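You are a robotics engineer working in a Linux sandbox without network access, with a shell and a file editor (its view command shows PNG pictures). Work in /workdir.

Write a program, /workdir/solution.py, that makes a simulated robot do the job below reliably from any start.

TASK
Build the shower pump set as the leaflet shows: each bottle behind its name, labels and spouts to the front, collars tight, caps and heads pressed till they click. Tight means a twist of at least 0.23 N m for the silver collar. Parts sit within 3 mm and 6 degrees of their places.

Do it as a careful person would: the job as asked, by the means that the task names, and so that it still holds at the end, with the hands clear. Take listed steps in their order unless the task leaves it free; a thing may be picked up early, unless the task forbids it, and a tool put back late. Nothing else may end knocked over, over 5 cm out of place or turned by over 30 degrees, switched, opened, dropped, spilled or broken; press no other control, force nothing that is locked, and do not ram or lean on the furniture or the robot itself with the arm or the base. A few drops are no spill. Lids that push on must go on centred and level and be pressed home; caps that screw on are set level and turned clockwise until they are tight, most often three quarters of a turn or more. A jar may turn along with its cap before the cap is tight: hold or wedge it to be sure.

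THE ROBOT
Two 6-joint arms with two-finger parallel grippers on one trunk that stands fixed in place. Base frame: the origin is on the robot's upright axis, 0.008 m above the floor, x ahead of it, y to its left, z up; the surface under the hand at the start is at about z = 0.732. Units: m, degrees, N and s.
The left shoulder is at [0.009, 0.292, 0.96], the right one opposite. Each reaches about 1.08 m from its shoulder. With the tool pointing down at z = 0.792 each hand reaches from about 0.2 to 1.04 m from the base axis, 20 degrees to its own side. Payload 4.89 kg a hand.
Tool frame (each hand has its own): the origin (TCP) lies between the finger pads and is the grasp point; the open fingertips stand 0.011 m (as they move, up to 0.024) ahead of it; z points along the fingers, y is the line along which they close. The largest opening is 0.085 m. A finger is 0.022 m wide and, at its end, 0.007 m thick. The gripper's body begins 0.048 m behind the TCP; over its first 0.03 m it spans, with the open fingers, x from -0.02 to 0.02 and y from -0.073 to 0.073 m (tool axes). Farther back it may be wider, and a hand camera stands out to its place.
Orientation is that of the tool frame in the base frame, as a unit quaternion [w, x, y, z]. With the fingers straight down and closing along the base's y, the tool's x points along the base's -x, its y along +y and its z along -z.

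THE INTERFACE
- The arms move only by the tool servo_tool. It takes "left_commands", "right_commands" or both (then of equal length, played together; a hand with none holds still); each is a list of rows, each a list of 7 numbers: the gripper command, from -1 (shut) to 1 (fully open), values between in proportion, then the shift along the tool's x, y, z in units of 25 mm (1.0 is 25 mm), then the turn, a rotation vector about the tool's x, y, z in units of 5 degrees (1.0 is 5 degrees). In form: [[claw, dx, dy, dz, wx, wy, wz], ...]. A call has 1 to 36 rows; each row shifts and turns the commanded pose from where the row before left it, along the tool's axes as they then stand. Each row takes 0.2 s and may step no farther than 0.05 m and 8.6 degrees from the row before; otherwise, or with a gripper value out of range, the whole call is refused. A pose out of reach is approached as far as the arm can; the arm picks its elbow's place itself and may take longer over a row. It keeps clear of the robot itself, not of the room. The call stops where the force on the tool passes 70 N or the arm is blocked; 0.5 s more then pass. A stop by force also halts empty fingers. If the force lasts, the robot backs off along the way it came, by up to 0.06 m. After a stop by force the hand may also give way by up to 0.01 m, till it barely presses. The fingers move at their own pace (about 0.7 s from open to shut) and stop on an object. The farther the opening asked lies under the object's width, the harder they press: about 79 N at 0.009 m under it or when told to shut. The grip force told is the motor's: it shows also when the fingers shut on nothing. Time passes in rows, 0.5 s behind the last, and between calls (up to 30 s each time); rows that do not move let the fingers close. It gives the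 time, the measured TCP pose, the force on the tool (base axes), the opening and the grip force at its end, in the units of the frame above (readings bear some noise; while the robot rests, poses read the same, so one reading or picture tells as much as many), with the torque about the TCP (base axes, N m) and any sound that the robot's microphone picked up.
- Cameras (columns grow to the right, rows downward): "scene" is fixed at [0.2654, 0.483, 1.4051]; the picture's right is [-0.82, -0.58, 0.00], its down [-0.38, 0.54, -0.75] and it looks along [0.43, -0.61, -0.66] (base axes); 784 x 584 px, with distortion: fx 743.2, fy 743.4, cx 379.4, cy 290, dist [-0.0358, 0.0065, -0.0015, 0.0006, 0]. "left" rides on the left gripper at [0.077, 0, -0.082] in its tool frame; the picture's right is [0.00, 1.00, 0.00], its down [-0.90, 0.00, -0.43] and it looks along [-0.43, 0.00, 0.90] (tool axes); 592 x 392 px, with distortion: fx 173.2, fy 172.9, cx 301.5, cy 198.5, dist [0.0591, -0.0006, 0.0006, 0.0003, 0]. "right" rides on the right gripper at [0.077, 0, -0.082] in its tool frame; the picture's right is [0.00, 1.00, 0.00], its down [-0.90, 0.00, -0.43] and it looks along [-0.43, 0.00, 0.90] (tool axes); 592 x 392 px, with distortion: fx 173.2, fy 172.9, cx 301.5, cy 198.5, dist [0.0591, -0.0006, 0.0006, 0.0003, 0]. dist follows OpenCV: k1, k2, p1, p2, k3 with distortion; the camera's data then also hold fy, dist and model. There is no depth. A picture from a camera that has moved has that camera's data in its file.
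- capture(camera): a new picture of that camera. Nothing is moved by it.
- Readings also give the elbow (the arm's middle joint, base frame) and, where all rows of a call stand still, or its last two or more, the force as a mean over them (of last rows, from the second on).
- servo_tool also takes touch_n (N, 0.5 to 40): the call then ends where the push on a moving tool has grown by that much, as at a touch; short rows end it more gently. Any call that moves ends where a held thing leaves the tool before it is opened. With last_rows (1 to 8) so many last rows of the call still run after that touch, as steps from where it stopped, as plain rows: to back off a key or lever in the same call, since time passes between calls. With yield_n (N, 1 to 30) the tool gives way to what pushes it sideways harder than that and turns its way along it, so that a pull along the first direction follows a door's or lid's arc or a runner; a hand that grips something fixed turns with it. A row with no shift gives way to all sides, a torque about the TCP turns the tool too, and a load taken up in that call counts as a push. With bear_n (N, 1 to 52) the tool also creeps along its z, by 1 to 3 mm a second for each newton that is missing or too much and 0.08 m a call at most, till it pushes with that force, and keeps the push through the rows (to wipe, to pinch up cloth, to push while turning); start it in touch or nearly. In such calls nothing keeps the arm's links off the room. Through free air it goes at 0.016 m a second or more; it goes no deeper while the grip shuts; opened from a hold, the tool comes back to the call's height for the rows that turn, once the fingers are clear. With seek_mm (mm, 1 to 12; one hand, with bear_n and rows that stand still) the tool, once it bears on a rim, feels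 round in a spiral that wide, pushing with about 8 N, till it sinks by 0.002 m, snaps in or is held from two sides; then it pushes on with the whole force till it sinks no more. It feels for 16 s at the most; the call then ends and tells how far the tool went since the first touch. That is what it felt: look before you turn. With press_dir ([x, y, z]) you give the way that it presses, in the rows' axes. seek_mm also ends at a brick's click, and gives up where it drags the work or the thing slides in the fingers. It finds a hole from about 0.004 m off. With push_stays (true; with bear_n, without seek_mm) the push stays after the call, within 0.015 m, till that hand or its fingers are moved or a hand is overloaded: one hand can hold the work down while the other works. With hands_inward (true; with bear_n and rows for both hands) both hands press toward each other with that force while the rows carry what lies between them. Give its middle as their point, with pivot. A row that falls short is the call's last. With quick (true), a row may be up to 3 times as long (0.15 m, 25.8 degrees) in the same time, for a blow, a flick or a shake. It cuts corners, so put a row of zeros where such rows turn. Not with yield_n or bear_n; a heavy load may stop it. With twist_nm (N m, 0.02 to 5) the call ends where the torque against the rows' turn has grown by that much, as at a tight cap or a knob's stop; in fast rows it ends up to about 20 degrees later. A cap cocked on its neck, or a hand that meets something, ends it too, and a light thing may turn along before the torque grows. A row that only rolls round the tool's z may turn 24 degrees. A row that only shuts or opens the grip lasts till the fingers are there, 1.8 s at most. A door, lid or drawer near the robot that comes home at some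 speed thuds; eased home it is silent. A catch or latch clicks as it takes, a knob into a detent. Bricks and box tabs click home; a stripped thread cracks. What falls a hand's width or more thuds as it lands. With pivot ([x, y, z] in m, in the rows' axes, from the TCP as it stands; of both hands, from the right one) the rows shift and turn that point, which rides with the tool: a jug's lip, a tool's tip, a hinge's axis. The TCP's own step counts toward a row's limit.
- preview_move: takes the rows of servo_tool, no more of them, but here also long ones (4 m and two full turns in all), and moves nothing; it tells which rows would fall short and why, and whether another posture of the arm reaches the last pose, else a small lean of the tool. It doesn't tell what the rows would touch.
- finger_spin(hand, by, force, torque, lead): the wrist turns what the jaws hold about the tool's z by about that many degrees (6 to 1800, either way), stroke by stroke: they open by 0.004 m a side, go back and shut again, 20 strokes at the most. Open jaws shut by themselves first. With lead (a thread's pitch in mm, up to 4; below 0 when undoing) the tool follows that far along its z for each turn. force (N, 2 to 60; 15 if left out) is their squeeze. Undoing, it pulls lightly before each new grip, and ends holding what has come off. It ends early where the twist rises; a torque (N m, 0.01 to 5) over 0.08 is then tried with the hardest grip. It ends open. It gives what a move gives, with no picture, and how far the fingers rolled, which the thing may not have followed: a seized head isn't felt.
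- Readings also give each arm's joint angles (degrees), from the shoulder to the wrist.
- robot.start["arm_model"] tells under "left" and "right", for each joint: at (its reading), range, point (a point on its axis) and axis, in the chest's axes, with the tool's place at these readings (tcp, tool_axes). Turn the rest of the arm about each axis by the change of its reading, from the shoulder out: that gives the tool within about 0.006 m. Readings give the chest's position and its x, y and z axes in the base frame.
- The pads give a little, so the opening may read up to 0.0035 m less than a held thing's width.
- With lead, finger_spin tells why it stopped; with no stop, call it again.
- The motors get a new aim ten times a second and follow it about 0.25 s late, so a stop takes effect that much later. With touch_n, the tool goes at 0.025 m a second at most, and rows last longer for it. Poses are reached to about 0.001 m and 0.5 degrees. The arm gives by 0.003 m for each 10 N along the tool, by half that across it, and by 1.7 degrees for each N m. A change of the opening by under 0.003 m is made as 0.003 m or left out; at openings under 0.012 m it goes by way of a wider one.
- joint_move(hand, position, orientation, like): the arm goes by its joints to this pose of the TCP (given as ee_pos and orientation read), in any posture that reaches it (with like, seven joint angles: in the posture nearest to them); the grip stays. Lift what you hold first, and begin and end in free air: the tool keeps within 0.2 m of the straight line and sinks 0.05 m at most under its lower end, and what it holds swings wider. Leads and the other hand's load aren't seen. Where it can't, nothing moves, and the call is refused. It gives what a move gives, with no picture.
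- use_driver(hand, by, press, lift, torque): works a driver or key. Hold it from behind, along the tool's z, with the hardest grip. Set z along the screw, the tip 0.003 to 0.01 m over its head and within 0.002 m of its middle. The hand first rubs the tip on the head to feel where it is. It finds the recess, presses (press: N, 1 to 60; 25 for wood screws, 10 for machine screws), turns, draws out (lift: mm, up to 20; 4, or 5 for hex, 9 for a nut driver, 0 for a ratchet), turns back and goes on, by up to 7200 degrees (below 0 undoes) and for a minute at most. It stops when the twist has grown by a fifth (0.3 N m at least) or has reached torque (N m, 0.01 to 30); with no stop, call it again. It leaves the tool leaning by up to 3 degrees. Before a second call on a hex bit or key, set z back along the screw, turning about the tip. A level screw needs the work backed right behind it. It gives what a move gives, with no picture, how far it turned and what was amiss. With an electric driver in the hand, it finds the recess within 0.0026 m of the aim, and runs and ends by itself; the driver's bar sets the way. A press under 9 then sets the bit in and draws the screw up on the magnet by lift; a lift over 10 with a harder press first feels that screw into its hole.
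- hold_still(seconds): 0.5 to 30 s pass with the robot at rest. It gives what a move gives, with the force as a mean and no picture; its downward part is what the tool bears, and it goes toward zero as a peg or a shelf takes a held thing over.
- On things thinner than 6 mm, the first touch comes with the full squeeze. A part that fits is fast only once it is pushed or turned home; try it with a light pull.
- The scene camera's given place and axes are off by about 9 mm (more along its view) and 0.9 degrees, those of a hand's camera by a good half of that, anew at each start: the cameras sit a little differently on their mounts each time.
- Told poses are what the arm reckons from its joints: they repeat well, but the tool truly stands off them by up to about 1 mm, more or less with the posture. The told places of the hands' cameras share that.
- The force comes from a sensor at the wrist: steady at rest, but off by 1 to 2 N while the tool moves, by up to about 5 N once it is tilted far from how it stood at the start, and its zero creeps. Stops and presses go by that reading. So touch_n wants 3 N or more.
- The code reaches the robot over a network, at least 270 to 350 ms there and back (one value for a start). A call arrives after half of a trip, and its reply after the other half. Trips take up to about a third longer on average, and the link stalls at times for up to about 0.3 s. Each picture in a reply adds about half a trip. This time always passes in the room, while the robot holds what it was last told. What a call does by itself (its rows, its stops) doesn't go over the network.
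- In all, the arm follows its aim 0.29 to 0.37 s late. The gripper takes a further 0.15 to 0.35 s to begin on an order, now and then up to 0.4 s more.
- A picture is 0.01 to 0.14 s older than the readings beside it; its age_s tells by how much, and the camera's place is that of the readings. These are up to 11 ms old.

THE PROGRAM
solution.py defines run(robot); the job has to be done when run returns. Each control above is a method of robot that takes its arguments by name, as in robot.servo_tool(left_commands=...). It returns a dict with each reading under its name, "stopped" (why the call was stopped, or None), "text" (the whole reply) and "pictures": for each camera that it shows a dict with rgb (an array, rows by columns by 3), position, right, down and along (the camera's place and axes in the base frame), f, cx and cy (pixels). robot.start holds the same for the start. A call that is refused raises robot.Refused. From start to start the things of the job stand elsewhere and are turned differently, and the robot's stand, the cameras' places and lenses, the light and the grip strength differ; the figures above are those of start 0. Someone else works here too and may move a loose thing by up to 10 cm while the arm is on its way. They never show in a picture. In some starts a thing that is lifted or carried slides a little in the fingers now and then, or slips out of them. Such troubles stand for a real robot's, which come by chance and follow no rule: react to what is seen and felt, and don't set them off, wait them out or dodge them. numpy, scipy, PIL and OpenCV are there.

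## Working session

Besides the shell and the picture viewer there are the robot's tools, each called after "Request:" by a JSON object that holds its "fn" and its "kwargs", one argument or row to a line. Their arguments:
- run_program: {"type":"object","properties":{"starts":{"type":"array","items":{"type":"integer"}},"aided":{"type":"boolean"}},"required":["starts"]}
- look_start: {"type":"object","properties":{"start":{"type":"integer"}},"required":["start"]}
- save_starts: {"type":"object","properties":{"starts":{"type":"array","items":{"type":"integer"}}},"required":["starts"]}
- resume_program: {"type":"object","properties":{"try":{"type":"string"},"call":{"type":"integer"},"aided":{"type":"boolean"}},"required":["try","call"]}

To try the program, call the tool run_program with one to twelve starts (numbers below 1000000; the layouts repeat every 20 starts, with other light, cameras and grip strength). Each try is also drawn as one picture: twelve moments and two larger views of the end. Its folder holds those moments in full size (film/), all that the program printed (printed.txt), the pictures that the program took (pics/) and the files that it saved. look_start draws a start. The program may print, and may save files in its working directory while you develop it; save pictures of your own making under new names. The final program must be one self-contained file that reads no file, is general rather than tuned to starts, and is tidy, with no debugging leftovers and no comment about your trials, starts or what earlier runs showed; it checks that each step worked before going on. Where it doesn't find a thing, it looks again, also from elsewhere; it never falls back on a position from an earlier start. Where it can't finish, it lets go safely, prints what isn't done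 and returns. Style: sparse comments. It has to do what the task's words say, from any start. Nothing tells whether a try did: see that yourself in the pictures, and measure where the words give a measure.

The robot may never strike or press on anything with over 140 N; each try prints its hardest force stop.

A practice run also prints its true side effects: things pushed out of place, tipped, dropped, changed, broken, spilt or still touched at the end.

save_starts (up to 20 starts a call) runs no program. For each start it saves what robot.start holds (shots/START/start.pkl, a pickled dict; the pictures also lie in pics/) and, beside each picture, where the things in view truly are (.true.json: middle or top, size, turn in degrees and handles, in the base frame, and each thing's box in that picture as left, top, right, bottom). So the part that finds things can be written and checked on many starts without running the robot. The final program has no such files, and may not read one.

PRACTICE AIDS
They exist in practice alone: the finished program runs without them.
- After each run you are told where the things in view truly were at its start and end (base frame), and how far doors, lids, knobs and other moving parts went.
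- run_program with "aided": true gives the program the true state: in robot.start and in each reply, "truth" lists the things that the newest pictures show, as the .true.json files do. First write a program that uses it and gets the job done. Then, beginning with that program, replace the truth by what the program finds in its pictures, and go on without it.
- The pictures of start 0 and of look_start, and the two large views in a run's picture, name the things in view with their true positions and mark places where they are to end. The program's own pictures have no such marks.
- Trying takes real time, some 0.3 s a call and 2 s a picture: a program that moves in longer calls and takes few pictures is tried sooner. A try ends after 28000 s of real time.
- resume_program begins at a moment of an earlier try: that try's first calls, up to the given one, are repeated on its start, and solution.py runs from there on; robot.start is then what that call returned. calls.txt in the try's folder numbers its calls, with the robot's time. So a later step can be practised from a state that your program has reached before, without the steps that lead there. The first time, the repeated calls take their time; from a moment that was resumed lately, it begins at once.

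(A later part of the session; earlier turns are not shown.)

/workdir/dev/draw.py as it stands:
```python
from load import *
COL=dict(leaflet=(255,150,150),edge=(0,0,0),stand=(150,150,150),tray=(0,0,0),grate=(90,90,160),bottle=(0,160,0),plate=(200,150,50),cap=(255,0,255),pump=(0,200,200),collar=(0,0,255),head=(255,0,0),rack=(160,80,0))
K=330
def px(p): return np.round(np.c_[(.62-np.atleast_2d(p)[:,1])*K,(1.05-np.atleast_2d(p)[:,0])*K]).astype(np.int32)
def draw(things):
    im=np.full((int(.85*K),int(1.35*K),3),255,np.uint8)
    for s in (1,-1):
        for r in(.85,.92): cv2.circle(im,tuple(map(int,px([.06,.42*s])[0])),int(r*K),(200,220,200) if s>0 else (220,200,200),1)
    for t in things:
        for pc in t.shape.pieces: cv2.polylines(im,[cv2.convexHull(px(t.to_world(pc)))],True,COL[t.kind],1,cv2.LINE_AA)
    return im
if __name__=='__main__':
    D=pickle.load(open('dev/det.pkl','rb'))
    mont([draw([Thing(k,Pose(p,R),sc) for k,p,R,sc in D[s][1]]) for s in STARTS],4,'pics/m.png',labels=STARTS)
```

```bash
cd /workdir && sed -n 1,330p src/e_job.py
```

```text
# The job

# Where parts go, in the leaflet's order and in mm from the stand: their heights when set on and when home,
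# how far above the first they meet their seat, and the turns that they may have.
Seat = collections.namedtuple('Seat', 'xs y rest home entry yaws', defaults=(range(0, 360, 30),))
SEATS = {
    'tray': Seat((0,), RECESS_Y, 14, 14, 4, (0, 180)),
    'grate': Seat((0,), RECESS_Y, 18, 18, 12.5, (0, 180)),
    'bottle': Seat(SLOT_X, ROW_Y, 14, 14, 22),
    'plate': Seat((0,), ROW_Y, 114, 114, 24, (0, 180)),
    'cap': Seat(POST_X, ROW_Y, 125.5, 124, 9),
    'pump': Seat(SLOT_X, ROW_Y, 137.5, 137.5, 28),
    'collar': Seat(SLOT_X, ROW_Y, 137, 127.8, 29),
    'head': Seat(SLOT_X, ROW_Y, 173, 166.5, 3, (0,)),
}
LOOKOUTS = ((0.52, -0.03, 0), (0.52, 0.14, 80), (0.76, 0.14, 80), (0.78, -0.02, 0), (0.76, -0.2, -80), (0.52, -0.2, -80))
TABLE_AREA = (0.25, 1.1, -0.7, 0.55)
SEEN = 0.33
TIGHT_NM = 0.36
SNAPS = ('cap', 'head')


def level(pose, z):
    return Pose([*pose.p[:2], z], turn(pose.yaw))


class Job:
    def __init__(self, robot):
        self.robot, self.readings = robot, dict(robot.start, sounds=[])
        self.arms = [Arm(robot, name, self.readings) for name in SIDES]
        self.steps = [(kind, slot) for kind, seat in SEATS.items() for slot in range(len(seat.xs))]
        self.things, self.built, self.homes = [], [], {}
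        self.table = self.scale = self.edge = self.stand = None
        self.thread = 1000

    # Finding things

    def tour(self, back=0.0):
        """Pictures of the whole table from both hands."""
        views = []
        for arm in self.arms:
            arm.opening = WIDE
            if self.edge:
                self.park(arm)
        for x, y, yaw in LOOKOUTS:
            rows = [arm.rows(arm.leg(arm.pose, upright([x - back, y + 0.22 * arm.side, 1.02], yaw))) for arm in self.arms]
            count = max(map(len, rows))
            for first in range(0, count, 36):
                self.readings.update(self.robot.servo_tool(**{
                    f'{arm.name}_commands': (own + [arm.row()] * count)[:count][first:first + 36] for arm, own in zip(self.arms, rows)}))
            views += [arm.look() for arm in self.arms]
        return views

    def survey(self, back):
        views = self.tour(back)
        by_hand = [[view for view in views if view.mount is arm.mount] for arm in self.arms]
        for own in by_hand:
            fit_mount(own, spread(3, 3, 3, 0.4, 0.4, 0.4))
        overhead = Overhead(views, TABLE_AREA)
        self.table = max(np.arange(0.72, 0.78, 0.004), key=lambda z: (abs(overhead.edges(z)) ** 4).sum()) - 0.009
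        self.scale = max(np.arange(0.88, 1.13, 0.02), key=lambda scale: sum(
            overhead.search(Thing(kind, Pose(self.table * UP), scale), 1)[0][0] for kind in ('plate', 'tray')))
        self.things = [Thing('leaflet', *straight_edge(views, (0.78, 1.12, -0.65, 0.55), self.table, np.arange(1, 1.21, 0.05)))]
        for wanted in (dict(stand=1, plate=1, grate=1, tray=1), dict(rack=1, bottle=3, head=3, collar=3, cap=2)):
            for kind, count in wanted.items():
                self.discover(kind, count, overhead)
            self.table, self.stand = calibrate(self.things[1:], views, self.table), self.things[1]
            self.scale, self.built = self.stand.scale, [self.stand]
            overhead.levels.clear()
        for own in by_hand:
            fit_mount(own, spread(1, 1, 1))
        for hole in self.rack_holes():
            pump = Thing('pump', hole, self.scale)
            pump.pose = fit([pump], views, self.things, spread(2, 2))[1]
            self.things.append(pump)
        self.edge = straight_edge(views, (0.2, 0.55, -0.55, 0.55), self.table, [1.6])[0]
        for view in views:
            note_colours(self.things, view)

    def discover(self, kind, count, overhead):
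        for shown, pose in sightings([Thing(kind, Pose(self.table * UP), self.scale)], overhead, self.things, 2 * count + 4):
            thing = Thing(kind, pose, self.scale)
            if shown > SEEN and not any(thing.overlaps(other) for other in self.things):
                self.things.append(thing)
                if len(self.loose(kind)) == count:
                    return
        raise Trouble(f'a {kind} was not found')

    def rack_holes(self):
        return [self.loose('rack')[0].pose @ Pose(np.array([x, 0, RACK_TOP]) * MM * self.scale) for x in RACK_X]

    def loose(self, kind):
        return [thing for thing in self.things if thing.kind == kind and thing not in self.built]

    def group(self, thing):
        return list(self.built) if thing is self.stand else [thing]

    def besides(self, group):
        return [thing for thing in self.things if thing not in group]

    def track(self, thing, views):
        """Brings a thing's pose up to date, searching round it if need be; returns whether it was seen."""
        group = self.group(thing)
        shown, pose = fit(group, views, self.things, spread(2, 2, yaw=2 * thing.shows_turn), Pose(thing.pose.p))
        if shown < 0.6:
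            low, high = thing.corners.min(0) - 0.16, thing.corners.max(0) + 0.16
            overhead = Overhead(views, (low[0], high[0], low[1], high[1]))
            for elsewhere, new in sightings(group, overhead, self.besides(group), 4)[:1]:
                if elsewhere > max(shown + 0.15, SEEN + 0.07):
                    shown, pose = elsewhere, new
                    forget_label(thing)
        if shown > SEEN:
            place(group, pose)
        return shown > SEEN

    def look(self, arm):
        """A picture from the hand; things that are plainly no longer in their places are sought in it."""
        view = arm.look()
        for thing in self.besides(self.built + arm.load):
            near = np.linalg.norm(thing.pose.p - view.camera.p) < 0.38
            if near and thing.kind != 'leaflet' and not thing.lost and not propped(thing, self.table):
                found = match(thing, view, self.things)
                if len(found.points) > 0.7 * len(thing.edges(view.camera.p)[0]) and found.hits < 0.12 * found.weight.sum():
                    self.track(thing, [view])
        note_colours(self.things, view)
        return view

    def look_round(self, spot, height):
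        """Three pictures of a spot from different sides."""
        arm = min(self.arms, key=lambda arm: np.linalg.norm(arm.base - spot) - len(arm.load))
        if not arm.load:
            arm.opening = 0.06
        clutter, views = Clutter(self.besides(arm.load), self.table), []
        points = np.vstack([*hand_points(arm.opening), arm.pose.to_local(cloud(arm.load))])
        for yaw in (-80, 0, 80):
            for back in np.arange(0, 0.4, 0.03):
                tool = upright([*(spot + back * unit(arm.base - spot))[:2], self.table + height], yaw)
                tool = tool.raised(clutter.rise(tool.to_world(points)))
                if arm.strain(tool, 0.02) < np.inf:
                    self.travel(arm, tool)
                    views.append(self.look(arm))
                    break
        return views

    def locate(self, thing):
        """Seeks a lost thing round where it last was, then all over the table, and checks each find from close by."""
        group, spot, thing.lost = self.group(thing), thing.middle, True
        others, size = self.besides(group), np.ptp(thing.shape.corners, axis=0).max()
        perches = self.rack_holes() * (thing.kind == 'pump') + [self.stand.pose @ self.seat(*self.steps[0])] * (thing.kind in self.steps[0])
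        perches = [pose for pose in perches if all(np.linalg.norm(pose.p - other.pose.p) > 0.01 for other in others if other.kind == thing.kind)]

        def finds(views, centre, reach):
            area = (centre[0] - reach, centre[0] + reach, centre[1] - reach, centre[1] + reach) if reach < 1 else TABLE_AREA
            near = [pose for pose in perches if np.linalg.norm((pose.p - centre)[:2]) < reach]
            return views and landings(group, views, others, self.table, area, near)

        guess, checked = thing.resting(spot, turn(thing.pose.yaw), self.table), []
        for reach in (0.25, 1):
            place(group, guess)
            views = self.look_round(spot, 0.24) if reach < 1 else self.tour()
            for shown, pose in finds(views, spot, reach)[:6]:
                place(group, pose)
                if shown < SEEN - 0.08 or any(np.linalg.norm(thing.middle - middle) < 0.02 for middle in checked):
                    continue
                checked.append(thing.middle)
                close = self.look_round(thing.middle, min(0.06 + size, 0.18))
                for shown, pose in finds(close, thing.middle, 0.03 + size)[:1]:
                    log(f'  LOCATE {thing.kind} {shown:.2f} tilt {pose.tilt:.0f} at {(pose.p*1e3).round()} views {[v.n for v in close]}')
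                    if shown > SEEN + 0.04:
                        place(group, pose)
                        thing.lost, thing.fallen = False, pose.tilt > 30
                        forget_label(thing)
                        for view in views + close:
                            note_colours(self.things, view)
                        return
        place(group, guess)
        raise Trouble(f'the {thing.kind} was not found')

    def find(self, arm, thing):
        """Brings a thing's pose up to date; returns the hand's last picture."""
        view = self.look(arm)
        if self.track(thing, [view]):
            return view
        self.locate(thing)
        return self.look(arm)

    # Handling things

    def park(self, arm):
        rest = upright([0.38, 0.62 * arm.side, 1.08], 0)
        if np.linalg.norm(arm.pose.p - rest.p) > 0.05:
            arm.servo(arm.rows(route(arm, rest, Clutter(self.besides(arm.load), self.table), rest.p[2], 1)))

    def travel(self, arm, end):
        for other in self.arms:
            if other is not arm:
                self.park(other)
        heavy = self.stand in arm.load
        short = np.linalg.norm((end.p - arm.pose.p)[:2]) < 0.02
        cruise = end.p[2] if heavy or short else self.table + 0.17
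        arm.servo(arm.rows(route(arm, end, Clutter(self.besides(arm.load), self.table), cruise, 0.5 if heavy else 1)))

    def plan(self, things, goals):
        """The best arm, thing, grasp and goal, given the (cost, pose) goals for each thing and grasp."""
        everything, options = Clutter(self.things, self.table), []
        fingers, body = hand_points(width(things[0]) + PLAY)
        around = {thing: Clutter(self.besides(self.group(thing)), self.table) for thing in things}
        outline = things[0].pose.to_local(cloud(self.group(things[0])))

        @functools.cache
        def access(thing, pose, grasp):
            tool = pose @ grasp
            cost = (everything if pose is thing.pose else around[thing]).crowding(tool.to_world(body) - 2 * MM * UP)
            if self.on_stand(thing, pose):
                facing = tool.R[:, 1] @ self.stand.pose.R[:, 0]
                cost += 2 * (1 - abs(facing)) + 0.5 * (1 + facing)
            else:
                cost += around[thing].crowding(tool.to_world(fingers))
            return cost, tool, around[thing].rise(np.r_[tool.to_world(np.r_[fingers, body]), pose.to_world(outline)])

        def effort(arm, thing, grasp, pose):
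            if arm.strain(pose @ grasp, 0) == np.inf:
                return np.inf
            cost, tool, rise = access(thing, pose, grasp)
            return cost + arm.strain(tool, rise) + around[thing].crowding(arm.bulk(tool) - 10 * MM * UP)

        for thing, arm in itertools.product(things, self.arms):
            for lean, grasp in fallen_grasps(thing) if thing.fallen else grasps(thing):
                first = lean + effort(arm, thing, grasp, thing.pose)
                for cost, goal in goals(thing, grasp) if first < np.inf else ():
                    options.append((first + cost + np.linalg.norm(goal.p - thing.pose.p), (arm, thing, grasp, goal)))
        return cheapest(options, lambda option: effort(*option))

    def on_stand(self, thing, pose):
        return thing is not self.stand and (abs(self.stand.to_local(pose.p)[:2]) < (0.125, 0.066)).all()

    def hover(self, arm, thing, pose, grasp):
        """The tool's pose where it and the thing are just clear above a place."""
        group, tool = self.group(thing), pose @ grasp
        points = np.r_[tool.to_world(np.vstack(hand_points(width(thing) + PLAY))), pose.to_world(thing.pose.to_local(cloud(group)))]
        return tool.raised(min(Clutter(self.besides(group), self.table).rise(points), arm.posture(tool)[0]))

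    def pick(self, arm, thing, grasp):
        """Grips a thing; returns False if it is no longer where the grasp was planned."""
        tool = thing.pose @ grasp
        arm.opening = width(thing) + PLAY
        clear = Clutter(self.things, self.table).rise(tool.to_world(np.vstack(hand_points(arm.opening))))
        self.travel(arm, tool.raised(min(max(clear, self.table + 0.17 - tool.p[2]), arm.posture(tool)[0])))
        self.find(arm, thing)
        tool = thing.pose @ grasp
        if np.linalg.norm((tool.p - arm.pose.p)[:2]) > 0.01 or np.linalg.norm(tool.R - arm.pose.R) > 0.16:
            return False
        arm.go(tool.raised(min(clear, arm.pose.p[2] - tool.p[2])))
        if arm.feel(tool, 5 * MM) and arm.pose.p[2] > tool.p[2] + 2 * MM:
            arm.go(arm.pose.raised(HEADWAY))
            raise Trouble(f'the hand met something on its way to the {thing.kind}')
        self.track(thing, [arm.look()])
        if np.linalg.norm((thing.pose @ grasp).p - tool.p) > 0.004:
            return False
        arm.grip(width(thing) - grip_on(thing).squeeze * MM)
        if arm.read('finger_force') < 4:
            arm.grip(arm.opening - 3 * MM)
        if arm.read('finger_force') < 4 or not -5 * MM < arm.read('finger_gap') - width(thing) < 2 * MM:
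            arm.grip(width(thing) + PLAY)
            raise Trouble(f'the {thing.kind} was not gripped')
        arm.load = self.group(thing)
        if not self.on_stand(thing, thing.pose):
            self.homes[thing] = thing.pose
        twist = wrap(tool_yaw(arm.pose) - tool_yaw(thing.pose @ grasp)) * (len(grip_on(thing).yaws) == 2)
        across = arm.pose.R[:, 1]
        place(arm.load, Pose(thing.pose.p + across * (across @ (arm.pose.p - (thing.pose @ grasp).p)), turn(twist) @ thing.pose.R))
        return True

    def release(self, arm):
        thing = arm.load[0]
        arm.load = []
        arm.grip(width(thing) + 0.8 * PLAY)
        self.withdraw(arm)

    def withdraw(self, arm):
        clear = Clutter(self.things, self.table).rise(arm.pose.to_world(np.vstack(hand_points(arm.opening))))
        arm.go(arm.pose.raised(max(min(clear, arm.posture(arm.pose)[0]), 0)), 0.5)

    def held_at(self, arm, view):
        """The tool's pose in the frame of what it holds, as the picture shows it."""
        pads = Pose(arm.pose.to_world((fingertip(arm.read('finger_gap')) - 8 * MM) * UP), turn(tool_yaw(arm.pose)))
        spin = 1.0 * arm.load[0].shows_turn
        firm = fit(arm.load, [view], self.things, spread(0.7, 0.3, 0.3, 0.3, 0.7, spin), pads)
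        slid = fit(arm.load, [view], self.things, spread(4, 0.3, 4, 0.3, 6, 4 * spin), pads)
        place(arm.load, slid[1] if slid[0] > max(firm[0] + 0.15, 0.42) else firm[1])
        return arm.load[0].pose.inverse() @ arm.pose

    def set_down(self, arm, goal):
        thing = arm.load[0]
        self.travel(arm, self.hover(arm, thing, goal, thing.pose.inverse() @ arm.pose))
        tool = goal @ self.held_at(arm, self.look(arm))
        if thing.kind != 'pump' and any(Thing(thing.kind, goal, self.scale).overlaps(other) for other in self.besides(arm.load)):
            raise Trouble(f'the place for the {thing.kind} is taken')
        arm.go(tool.raised(arm.pose.p[2] - tool.p[2] - 5 * MM))
        if arm.feel(tool.raised(8 * MM), 5 * MM):
            raise Trouble(f'the {thing.kind} met something on its way down')
        arm.feel(tool.raised(-4 * MM), 2 * MM)
        place(arm.load, goal)
        self.release(arm)

    def relocate(self, thing):
        """Brings a thing to a roomy spot that both arms reach."""
        for _ in range(4):
            spots = free_spots(thing, self.besides(self.group(thing)), self.edge, self.arms)
            if not spots or spots[0][1] is thing.pose:
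                return
            choice = self.plan([thing], lambda *_: [spot for spot in spots if spot[1] is not thing.pose])
            if not choice:
                raise Trouble(f'the {thing.kind} cannot be reached')
            arm, _, grasp, goal = choice
            if self.pick(arm, thing, grasp):
                self.set_down(arm, goal)
                self.find(arm, thing)
                return

    def right(self, thing):
        """Gives a fallen part a quarter turn towards standing, or else moves it to where that can be done."""
        standing = Thing(thing.kind, level(thing.pose, self.table), self.scale)
        spots = free_spots(standing, self.besides([thing]), self.edge, self.arms)[:12]

        def goals(_, grasp):
            for (extra, R), yaw in itertools.product(rolls(thing, grasp), range(0, 360, 45)):
                R = turn(yaw) @ R
```

```bash
cd /workdir && sed -n 330,560p src/e_job.py; cat dev/dry_right.py dev/dry.py
```

```text
                R = turn(yaw) @ R
                yield from ((cost + extra + 3 * R[0, 2], thing.resting(spot.p, R, self.table)) for cost, spot in spots)

        choice = self.plan([thing], goals)
        if not choice:
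            raise Trouble(f'the fallen {thing.kind} cannot be reached')
        arm, _, grasp, goal = choice
        if self.pick(arm, thing, grasp):
            self.set_down(arm, goal)
            self.locate(thing)

    # Fitting parts

    def seat(self, kind, slot, yaw=0):
        seat = SEATS[kind]
        return Pose(np.array([seat.xs[slot], seat.y, seat.rest]) * MM * self.scale, turn(yaw))

    def sight(self, view, kind, seat):
        """Where a part has to go, going by the stand and by the part that it sits on."""
        place(self.built, level(self.stand.pose, self.table))
        shown, pose = fit(self.built, [view], self.things, spread(2, 2, 1, 0.2, 0.2, 1), self.stand.pose @ seat)
        if shown < SEEN - 0.08:
            raise Trouble('the stand is not where it was')
        place(self.built, pose)
        goal = pose @ seat
        kinds = dict(pump=['bottle'], collar=['pump'], head=['pump', 'collar']).get(kind, [])
        below = [part for part in self.built if part.kind in kinds and np.linalg.norm((part.pose.p - goal.p)[:2]) < 0.01]
        if below:
            support = fit(below, [view], self.things, spread(0.7, 0.7, 0, 0.2, 0.2, 0.3), goal)[1]
            goal.p = support.to_world(support.to_local(goal.p) * UP)
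        return goal

    def insert(self, arm, part, seat):
        entry = SEATS[part.kind].entry * MM * self.scale
        for _ in range(3):
            self.travel(arm, self.hover(arm, part, self.stand.pose @ seat, part.pose.inverse() @ arm.pose))
            view = self.find(arm, self.stand)
            grasp = self.held_at(arm, view)
            if np.linalg.norm(((self.stand.pose @ seat @ grasp).p - arm.pose.p)[:2]) < 0.012:
                break
        tool = self.sight(view, part.kind, seat) @ grasp
        ready = entry + 11 * MM
        arm.go(tool.raised(max(arm.pose.p[2] - tool.p[2] - 8 * MM, ready)))
        if arm.pose.p[2] > tool.p[2] + ready + 4 * MM and arm.feel(tool.raised(ready), 5 * MM):
            raise Trouble(f'the {part.kind} met something above its seat')
        for attempt in range(9):
            view = self.look(arm)
            grasp = self.held_at(arm, view)
            tool = self.sight(view, part.kind, seat).shifted(turn(137 * attempt)[0] * 0.7 * MM * attempt ** 0.5) @ grasp
            if arm.span(arm.pose, Pose([*tool.p[:2], arm.pose.p[2]], tool.R)) > 0.1:
                arm.go(tool.raised(ready))
            arm.align(tool, grasp.inverse().p)
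            arm.feel(arm.pose.raised(tool.p[2] - arm.pose.p[2] - 4 * MM))
            if 2 * MM < arm.pose.p[2] - tool.p[2] < entry - 3 * MM:
                arm.feel(arm.pose.raised(tool.p[2] - arm.pose.p[2] - 6 * MM), force=12)
            if arm.pose.p[2] - tool.p[2] < 2 * MM:
                if part.kind not in SNAPS or self.push(arm, part) or arm.pose.p[2] < tool.p[2] - 5 * MM:
                    return
            arm.go(tool.raised(ready))
        raise Trouble(f'the {part.kind} does not go into its seat')

    def tighten(self, arm, collar):
        """Screws a collar down in strokes, slowly near the end, until the wrist feels the twist."""
        idle, top = arm.read('ft_torque')[2], arm.pose.p[2]
        arm.load, turned, sunk, snug, twist = [], 0, 0.0, False, 0.0
        arm.grip(width(collar) - 10 * MM)
        while twist < TIGHT_NM and turned < 2200:
            room, before = arm.posture(arm.pose)[2] + 160, arm.pose.p[2]
            if room < 20 - 18 * snug:
                arm.servo([arm.row(-4 * MM * UP)])
                arm.grip(width(collar) + 0.7 * PLAY)
                arm.servo([arm.row((before - top + sunk) * UP)] + [arm.row(degrees=(room - 320) / 16 * UP)] * 16)
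                arm.grip(width(collar) - 10 * MM)
                continue
            if snug:
                arm.servo([arm.row(degrees=0.7 * UP)] * 2, bear_n=10)
            else:
                free = self.thread - 150 - turned
                step, span = (10, min(room - 10, free)) if free > 10 else (3, min(room - 10, 108))
                snug = arm.servo([arm.row(degrees=step * UP)] * int(span / step), bear_n=10, twist_nm=0.2)
            turned += room - 160 - arm.posture(arm.pose)[2] + snug * 20
            sunk += before - arm.pose.p[2]
            twist = arm.read('ft_torque')[2] - idle
            snug = snug or twist > 0.15
        arm.servo([arm.row(-4 * MM * UP)])
        arm.grip(width(collar) + 0.7 * PLAY)
        collar.pose = collar.pose.raised(-sunk)
        self.withdraw(arm)
        log(f'  TIGHT {twist:.2f} turned {turned:.0f} sunk {sunk*1e3:.1f}')
        if twist < TIGHT_NM or sunk < (SEATS['collar'].rest - SEATS['collar'].home - 3) * MM * self.scale:
            raise Trouble('the collar did not screw down')
        self.thread = turned

    @property
    def clicked(self):
        return 'snap' in str(self.readings['sounds'])

    def push(self, arm, part):
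        """Bears down harder and harder until the part clicks or the hand has gone too far; returns whether it clicked."""
        seat, down = SEATS[part.kind], -UP @ arm.pose.R
        idle, floor, force = arm.read('contact_force')[2], arm.pose.p[2] - (seat.rest - seat.home + 4) * MM, 0
        for _ in range(10):
            if self.clicked or force > 56 or arm.pose.p[2] < floor:
                break
            arm.servo([arm.row(down * GIVE * min(59 - force, 14) / 3)] * 3)
            force = arm.read('contact_force')[2] - idle
        arm.servo([arm.row(-down * GIVE * force / 2)] * 2)
        log(f'  PUSH {part.kind} {force:.0f} {self.clicked}')
        return self.clicked

    def press(self, arm, part):
        top = [*part.pose.p[:2], part.corners[:, 2].max() + fingertip(0)]
        options = [(5 * (other is not arm) + abs(yaw) / 90, (other, upright(top, tool_yaw(arm.pose) + yaw)))
                   for other in self.arms for yaw in (0, 90, -90)]
        arm, tool = cheapest(options, lambda option: option[0].strain(option[1], 0.03)) or options[0][1]
        arm.grip(0)
        self.travel(arm, tool.raised(HEADWAY))
        arm.align(tool, fingertip(0) * UP)
        arm.feel(arm.pose.raised(tool.p[2] - arm.pose.p[2] - 8 * MM))
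        self.push(arm, part)
        arm.go(arm.pose.raised(0.03))
        if not self.clicked:
            raise Trouble(f'the {part.kind} did not click')

    def inspect(self, arm, part, seat):
        view = self.look(arm)
        goal = self.sight(view, part.kind, seat)
        part.pose = level(part.pose, goal.p[2])
        shown, part.pose = fit([part], [view], self.things, spread(1.5, 1.5, 0.5, 0.3, 0.3, 2 * part.shows_turn))
        off = goal.inverse() @ part.pose
        if shown < SEEN - 0.1 or np.linalg.norm(off.p) > 3 * MM or part.shows_turn and abs(off.yaw) > 4.5:
            if not self.clicked:
                part.lost = shown < SEEN - 0.1
                raise Trouble(f'the {part.kind} does not sit right')
            off = Pose()
        part.pose = goal @ level(off, 0)

    def parts_for(self, kind, slot):
        if kind != 'bottle':
            return self.loose(kind)
        bottles = sorted((thing for thing in self.things if thing.kind == kind), key=lambda bottle: -np.median(bottle.colours['body']))
        names = [self.stand.colours[name] for name in range(3)]
        warmth = [np.median(name) for name in names] if all(names) else [1, 0, -1]
        return [bottles[sum(other > warmth[slot] for other in warmth)]]

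    def install(self, kind, slot):
        def goals(part, _):
            yaws = [label_turn(part)] if kind == 'bottle' else SEATS[kind].yaws
            return [(0, self.stand.pose @ self.seat(kind, slot, yaw)) for yaw in yaws]

        if (kind, slot) == ('bottle', 0) or propped(self.stand, self.table):
            self.relocate(self.stand)
        for _ in range(4):
            parts = [part for part in self.parts_for(kind, slot) if kind == 'pump' or not part.fallen]
            if parts:
                break
            self.right(self.parts_for(kind, slot)[0])
        else:
            raise Trouble(f'the {kind} does not stand up')
        choice = self.plan(parts, goals)
        for thing in (self.stand, parts[0]):
            if not choice and thing.kind != 'pump':
                self.relocate(thing)
                choice = self.plan(parts, goals)
        if not choice:
            raise Trouble(f'no arm can bring the {kind} to its place')
        arm, part, grasp, goal = choice
        seat = self.stand.pose.inverse() @ goal
        if not self.pick(arm, part, grasp):
            raise Trouble(f'the {kind} has moved')
        self.readings['sounds'].clear()
        self.insert(arm, part, seat)
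        home = seat.raised((SEATS[kind].home - SEATS[kind].rest) * MM * self.scale)
        if kind == 'collar':
            self.tighten(arm, part)
            part.pose = self.sight(self.look(arm), kind, home)
        else:
            self.release(arm)
            part.fallen = False
            self.inspect(arm, part, home if self.clicked else seat)
        if kind == 'bottle' and abs(wrap(label_turn(part) - seat.yaw)) > 45:
            raise Trouble('the label is not at the front')
        if kind in SNAPS and not self.clicked:
            self.press(arm, part)
            part.pose = part.pose.raised(home.p[2] - seat.p[2])
        self.built.append(part)

    def put_back(self, arm):
        if arm.load:
            self.set_down(arm, self.homes[arm.load[0]])

    def let_go(self, arm):
        if arm.load:
            arm.feel(arm.pose.raised(self.table - arm.pose.p[2]))
            self.release(arm)

    def persist(self, action, attempts):
        for attempt in range(attempts):
            try:
                for arm in self.arms:
                    self.put_back(arm)
                for thing in self.things:
                    if thing.lost:
                        self.locate(thing)
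                return action(attempt)
            except Trouble as trouble:
                print(f'Trying again: {trouble}.')
                last = trouble
        raise last

    def work(self):
        if not self.built:
            self.persist(lambda attempt: self.survey(0.04 * attempt), 3)
        while self.steps:
            self.persist(lambda _: self.install(*self.steps[0]), 8)
            self.steps.pop(0)


def run(robot):
    job = Job(robot)
    try:
        job.work()
    except (Trouble, robot.Refused) as trouble:
        print(f'Stopped: {trouble}. Not fitted:', ', '.join(f'{kind} {slot + 1}' for kind, slot in job.steps))
    for arm, step in itertools.product(job.arms, (job.put_back, job.let_go)):
        with contextlib.suppress(Trouble, robot.Refused):
            step(arm)
    for arm in job.arms:
        with contextlib.suppress(Trouble, robot.Refused):
            job.park(arm)
import dry; from dry import *
def work(s):
    rng=np.random.default_rng(int(s.table*1e6))
    for k in ('grate','bottle','cap','pump','collar','head'):
        while s.steps[0][0]!=k: s.install(*s.steps[0]); s.steps.pop(0)
        t=s.parts_for(k,0)[0]; R=RESTS[k][rng.integers(len(RESTS[k]))]; p=t.pose.p.copy()
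        while True:
            t.pose=t.resting(p+rng.normal(size=3)*.07,turn(rng.uniform(0,360))@R,s.table)
            if not any(t.overlaps(o) for o in s.besides([t])): break
        t.fallen=True; s.robot.notes.append(f'<{k}{t.pose.tilt:.0f}>')
        try:
            while s.steps and s.steps[0][0]==k: s.install(*s.steps[0]); s.steps.pop(0)
        except Trouble as e:
            s.robot.notes.append(f'!!{e} {t.middle[:2].round(2)}'); s.things.remove(t); s.steps=[x for x in s.steps if x[0]!=k]
            for a in s.arms: a.load=[]
    s.robot.notes[:]=[n for n in s.robot.notes if n[0] in '<!' or n[4:6] in('35','55')]
def locate(s,t):
    if t.pose.tilt<70: t.pose=t.resting(t.middle,turn(t.pose.yaw),s.table); t.fallen=False
J.work=work; J.locate=locate
if __name__=='__main__':
    import multiprocessing as mp; cv2.setNumThreads(1); mp.Pool(2).map(one,[int(a) for a in sys.argv[1:]] or STARTS,1)
from load import *
from draw import draw
import traceback
D=pickle.load(open('dev/det.pkl','rb'))
START=pickle.load(open('shots/0/start.pkl','rb')); START.pop('pictures')
try: EDGES=pickle.load(open('dev/edges.pkl','rb'))
except Exception:
    EDGES={}
    for s in STARTS:
        V,M=views(pics(s)[:12],D[s][0]); z=D[s][2]
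        a=straight_edge(V,(0.78,1.12,-0.65,0.55),z,np.arange(1,1.21,.05)); b=straight_edge(V,(0.2,0.55,-0.55,0.55),z,[1.6])
        EDGES[s]=[(c[0].p,c[0].R,c[1]) for c in(a,b)]
    pickle.dump(EDGES,open('dev/edges.pkl','wb'))
class Fake:
    class Refused(Exception): pass
    def __init__(s): s.start=dict(START); s.r=dict(START); s.t=0; s.calls=0; s.turned=0; s.roll={}; s.notes=[]
    def servo_tool(s,left_commands=None,right_commands=None,**kw):
        s.calls+=1; s.r.update(stopped=None,text='',heard='snap' if kw.get('bear_n',0)>30 else None)
        for arm,rows in zip(s.job.arms,(left_commands,right_commands)):
            if not rows: continue
            assert len(rows)<=36; P=arm.pose; h=arm.name
            for r in rows:
                r=np.array(r); a=np.linalg.norm(r[4:])*5
                assert np.linalg.norm(r[1:4])<=2 and (a<=8.6 or a<=24 and not r[1:6].any()),r
                P=P.nudged(np.r_[r[1:4]*.025,np.radians(r[4:]*5)]); hr,_,roll=arm.posture(P)
                assert P.p[2]>s.job.table+.005,'below the table'
                if hr<-.035 or abs(roll)>173: s.notes.append(f'!{h} hr {hr:.3f} roll {roll:.0f}')
                if 'twist_nm' in kw:
                    s.turned+=a; P=P.raised(-a/360*.003)
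                    if s.turned>1175: s.r['stopped']='torque'; s.turned=0; break
            if 'bear_n' in kw and 'twist_nm' in kw: P=P.raised(-.003)
            s.r[h+'_ft_torque']=[0,0,.4*(kw.get('bear_n')==10 and 'twist_nm' not in kw)]
            s.r[h+'_ee_pos']=P.p; s.r[h+'_orientation']=np.roll(Rotation.from_matrix(P.R).as_quat(),1)
            g=(r[0]+1)/2*.085; w=s.width; s.r[h+'_finger_gap']=max(g,w) if w else g; s.r[h+'_finger_force']=20*(g<w)
        s.t+=len(rows or left_commands)*.2+.9; return dict(s.r)
class J(Job):
    def look(s,arm): return None
    def push(s,*a): s.readings['sounds'].append('snap'); return True
    def track(s,*a): return True
    def inspect(s,arm,part,seat): part.pose=s.stand.pose@seat
    def pick(s,arm,thing,grasp):
        s.robot.width=width(thing); tool=thing.pose@grasp; f,b=hand_points(width(thing)+PLAY)
        c=Clutter(s.things,s.table).crowding(tool.to_world(b)-.002*UP)+Clutter(s.besides(s.group(thing)),s.table).crowding(tool.to_world(f))
        s.robot.notes.append(f'{thing.kind[:3]}{arm.name[0].upper()}{round(180-grasp.tilt) or ""}'+(f'({c:.0f})' if c>3 else '')); return super().pick(arm,thing,grasp)
sol.fit=lambda g,*a:(1,g[0].pose); sol.Arm.look=lambda s:None
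def one(s):
    t0=time.time(); R=Fake(); R.width=0; j=R.job=J(R); j.table=D[s][2]; (lp,lR,ls),(ep,eR,_)=EDGES[s]
    j.things=[Thing('leaflet',Pose(lp,lR),ls)]+[Thing(k,Pose(p,Q),c) for k,p,Q,c in D[s][1]]; j.edge=Pose(ep,eR)
    if s==28: j.things[-1].pose.p[:2]=.67,.33
    j.stand=j.things[1]; j.built=[j.stand]; j.scale=j.stand.scale; rack,=j.loose('rack')
    j.things+=[Thing('pump',Pose(rack.to_world(np.array([x,0,RACK_TOP])*MM),rack.pose.R),j.scale) for x in RACK_X]
    for k,b in enumerate(j.loose('bottle')): b.colours['body']=[k]
    a=draw(j.things)
    try: j.work()
    except Exception: traceback.print_exc()
    print(s,' '.join(R.notes),f'| sim {R.t:.0f}s calls {R.calls} cpu {time.time()-t0:.0f}',flush=True)
    return np.minimum(a//4+191,draw(j.things+[Thing('edge',j.edge,3)]))
if __name__=='__main__':
    import multiprocessing as mp; cv2.setNumThreads(1); S=[int(a) for a in sys.argv[1:]] or STARTS
    mont(mp.Pool(2).map(one,S,1),4,'pics/m.png',.8,labels=S)
```

```bash
cd /workdir && cat dev/ed.py build.py dev/debug.py dev/h_drops.py; grep -n "PLAY" src/*.py | wc -l
```

```text
def sub(f,a,b):
    import glob
    f=glob.glob(f'/workdir/src/{f}_*.py')[0] if len(f)==1 else f
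    s=open(f).read(); assert s.count(a)==1,(f,a,s.count(a)); open(f,'w').write(s.replace(a,b))
def method(f,name,new,indent='    '):
    import glob,re
    f=glob.glob(f'/workdir/src/{f}_*.py')[0]; s=open(f).read()
    m=re.search(rf'^{indent}def {name}\(.*\n(?:(?:{indent}    .*)?\n)*?(?=\n*(?:{indent}\S|\S|\Z))',s,re.M); assert m,name
    open(f,'w').write(s[:m.start()]+new.lstrip('\n')+s[m.end():])
# python build.py [final | RUN_DIR CALL] [hook.py]
import glob,sys,pickle,base64
s=''.join(open(f).read() for f in sorted(glob.glob('/workdir/src/[a-z]_*.py'))); a=sys.argv[1:]
if a[:1]!=['final']:
    s+=open('/workdir/dev/debug.py').read()
    if a and a[-1].endswith('.py'): s+=open(a.pop()).read()
    if a: s+=f"STATE = {base64.b64encode(pickle.load(open(f'/workdir/runs/{a[0]}/dbg.pkl','rb'))['states'][int(a[1])])!r}\n"
else: s=''.join(l for l in s.splitlines(True) if not l.lstrip().startswith('log('))
compile(s,'solution.py','exec'); open('/workdir/solution.py','w').write(s)


# ---- practice harness ----
import pickle, sys, time, base64, traceback
LOG = open('log.txt', 'w'); FITS = []; VIEWS = []; STATES = {}; TRUTH = {}; EXTRA = []; STATE = None; HOOK = None
def log(*a): print(*a, file=LOG, flush=True)
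def mm(v): return ' '.join(f'{x*1e3:.1f}' for x in v)
def snap(t): return (t.kind, t.pose.p.copy(), t.pose.R.copy(), t.scale)
class Spy:
    def __init__(s, r): s.r, s.start, s.Refused, s.n = r, r.start, r.Refused, 0
    def capture(s, **k):
        s.n += 1; r = s.r.capture(**k); TRUTH[s.n] = r.get('truth'); return r
    def __getattr__(s, name):
        def call(**k):
            r = getattr(s.r, name)(**k); s.n += 1
            h = 'left' if 'left_commands' in k else 'right'; q = r[h + '_orientation']; rows = k.get(h + '_commands', [[0]])
            R = Rotation.from_quat(np.roll(q, -1)).as_matrix()
            log(f"   #{s.n} t{r['t']:.0f} {h[0]} {sys._getframe(2).f_code.co_name} n{len(rows)} g{(rows[-1][0]+1)*42.5:.0f}", *[f'{a}={b}' for a, b in k.items() if 'comm' not in a], '->', mm(r[h + '_ee_pos']),
                f'y{wrap(tool_yaw(Pose(R=R))):.1f}', 'F', *r[h + '_contact_force'], 'T', r[h + '_ft_torque'][2], f"gap {r[h+'_finger_gap']*1e3:.1f}/{r[h+'_finger_force']:.0f}", (r['stopped'] or '')[:70], r.get('heard') or '')
            return r
        return call
_look = Arm.look
def look(s):
    v = _look(s); v.n = s.robot.n
    VIEWS.append(dict(n=v.n, hand=s.name, tool=(v.tool.p, v.tool.R), gap=float(v.gap), told=(v.told.p, v.told.R), focal=v.focal, centre=v.centre, dist=v.dist, mount=s.mount, png=cv2.imencode('.png', v.rgb)[1]))
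    return v
Arm.look = look
_fit = fit
def fit(group, views, others, slack, frame=None):
    shown, pose = _fit(group, views, others, slack, frame); who = sys._getframe(1).f_code.co_name
    if len(views) < 3:
        FITS.append(dict(who=who, n=[v.n for v in views], group=[snap(t) for t in group], others=[snap(t) for t in others if t not in group], slack=slack, frame=frame and (frame.p, frame.R), shown=shown, pose=(pose.p, pose.R)))
        f = frame or group[0].pose; ch = pose @ group[0].pose.inverse(); T = turn(tool_yaw(views[-1].tool))
        if who != 'sightings' or shown > .3: log(f'  fit{len(FITS)-1} @{views[-1].n} {who} {group[0].kind} {shown:.2f} d', mm((ch.to_world(f.p) - f.p) @ T), 'r', mm(Rotation.from_matrix(ch.R).as_rotvec(degrees=True) @ T / 1e3))
    return shown, pose
def traced(name):
    f = getattr(Job, name)
    def g(s, *a):
        if name == 'install':
            STATES[s.robot.n] = pickle.dumps(dict(things=[snap(t) + (dict(t.colours),) for t in s.things], built=[s.things.index(t) for t in s.built], steps=s.steps, table=s.table, scale=s.scale, edge=(s.edge.p, s.edge.R),
                homes={s.things.index(t): (p.p, p.R) for t, p in s.homes.items()}, mounts=[m.mount for m in s.arms], opening=[m.opening for m in s.arms]))
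        log(('\n== ' if name == 'install' else ' ') + name, f'@{s.robot.n}', *[x.name if isinstance(x, Arm) else f'{x.kind} {mm(x.pose.p)} y{x.pose.yaw:.0f} t{x.pose.tilt:.0f}' if isinstance(x, Thing) else f'[{mm(x.p)} y{x.yaw:.0f} t{x.tilt:.0f}]' if isinstance(x, Pose) else x for x in a if not isinstance(x, (View, list))])
        try: r = f(s, *a)
        except Trouble as e:
            if name in ('install', 'survey'): log('TROUBLE', a, e); print(f'@{s.robot.n}', a, end=' ')
            raise
        if name == 'inspect':
            o = (s.stand.pose @ a[2]).inverse() @ a[1].pose; log('  OFF', a[1].kind, mm(a[2].R @ o.p), f'{o.yaw:.1f}')
        if name == 'survey': log(f'table {s.table:.4f} scale {s.scale:.3f}', *[f'\n  {t.kind} {mm(t.pose.p)} {t.pose.yaw:.0f}' for t in s.things])
        return r
    setattr(Job, name, g)
for _n in 'survey install pick insert release tighten press inspect relocate set_down right locate review'.split():
    if hasattr(Job, _n): traced(_n)
_init = Job.__init__
def init(s, robot):
    _init(s, robot)
    if STATE:
        d = pickle.loads(base64.b64decode(STATE))
        for k, p, R, c, col in d['things']: s.things.append(Thing(k, Pose(p, R), c)); s.things[-1].colours.update(col)
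        s.built = [s.things[i] for i in d['built']]; s.stand = s.built[0]; s.steps, s.table, s.scale, s.edge = d['steps'], d['table'], d['scale'], Pose(*d['edge'])
        s.homes = {s.things[i]: Pose(*p) for i, p in d['homes'].items()}
        for a, m, o in zip(s.arms, d['mounts'], d['opening']): a.mount[:] = m; a.opening = o
    if HOOK: HOOK(s)
Job.__init__ = init
_run = run
def run(robot):
    t0 = time.process_time()
    try: _run(Spy(robot))
    except Exception: log(traceback.format_exc()); raise
    finally:
        pickle.dump(dict(fits=FITS, views=VIEWS, states=STATES, truth=TRUTH, extra=EXTRA), open('dbg.pkl', 'wb')); log(f'cpu {time.process_time()-t0:.0f}')
def work(s):
    s.survey(0); rng=np.random.default_rng(int(s.table*1e6))
    parts=s.loose('pump')[::2]+s.loose('bottle')[:2]+s.loose('cap')+s.loose('head')+s.loose('collar')+s.loose('grate')
    for t in parts[4:]+parts[:4]:
        try:
            c=s.plan([t],lambda _:[(0,t.pose.shifted(0*UP))])
            if not c: continue
            arm,_,grasp,_=c
            if not s.pick(arm,t,grasp): continue
            home=t.pose; arm.load=[]; up=UP@arm.pose.R; n=int(rng.integers(2,4))
            rows=[arm.row(up*.008)]+[arm.row(up*.024)]*(n+1); arm.opening=width(t)+.006; rows+=[arm.row(up*.024)]*(5-n)
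            try: arm.servo(rows)
            except Trouble: pass
            ns=[arm.look().n]; s.things.remove(t); arm.opening=WIDE
            for yaw in (0,80,-80):
                L=[(b,upright([*(home.p+b*unit(arm.base-home.p))[:2],s.table+.24],yaw)) for b in np.arange(0,.4,.04)]
                s.travel(arm,cheapest(L,lambda tool:arm.strain(tool,.01))); ns.append(s.look(arm).n)
            EXTRA.append(dict(thing=snap(t),ns=ns,others=[snap(o) for o in s.things],table=s.table))
        except Trouble as e: log('TROUBLE',e); arm.load=[]; arm.grip(WIDE); arm.go(arm.pose.raised(.03))
    for a in s.arms: a.opening=WIDE; s.park(a)
    EXTRA.append(dict(ns=[v.n for v in s.tour()],others=[snap(o) for o in s.things],table=s.table))
Job.work=work
8
```

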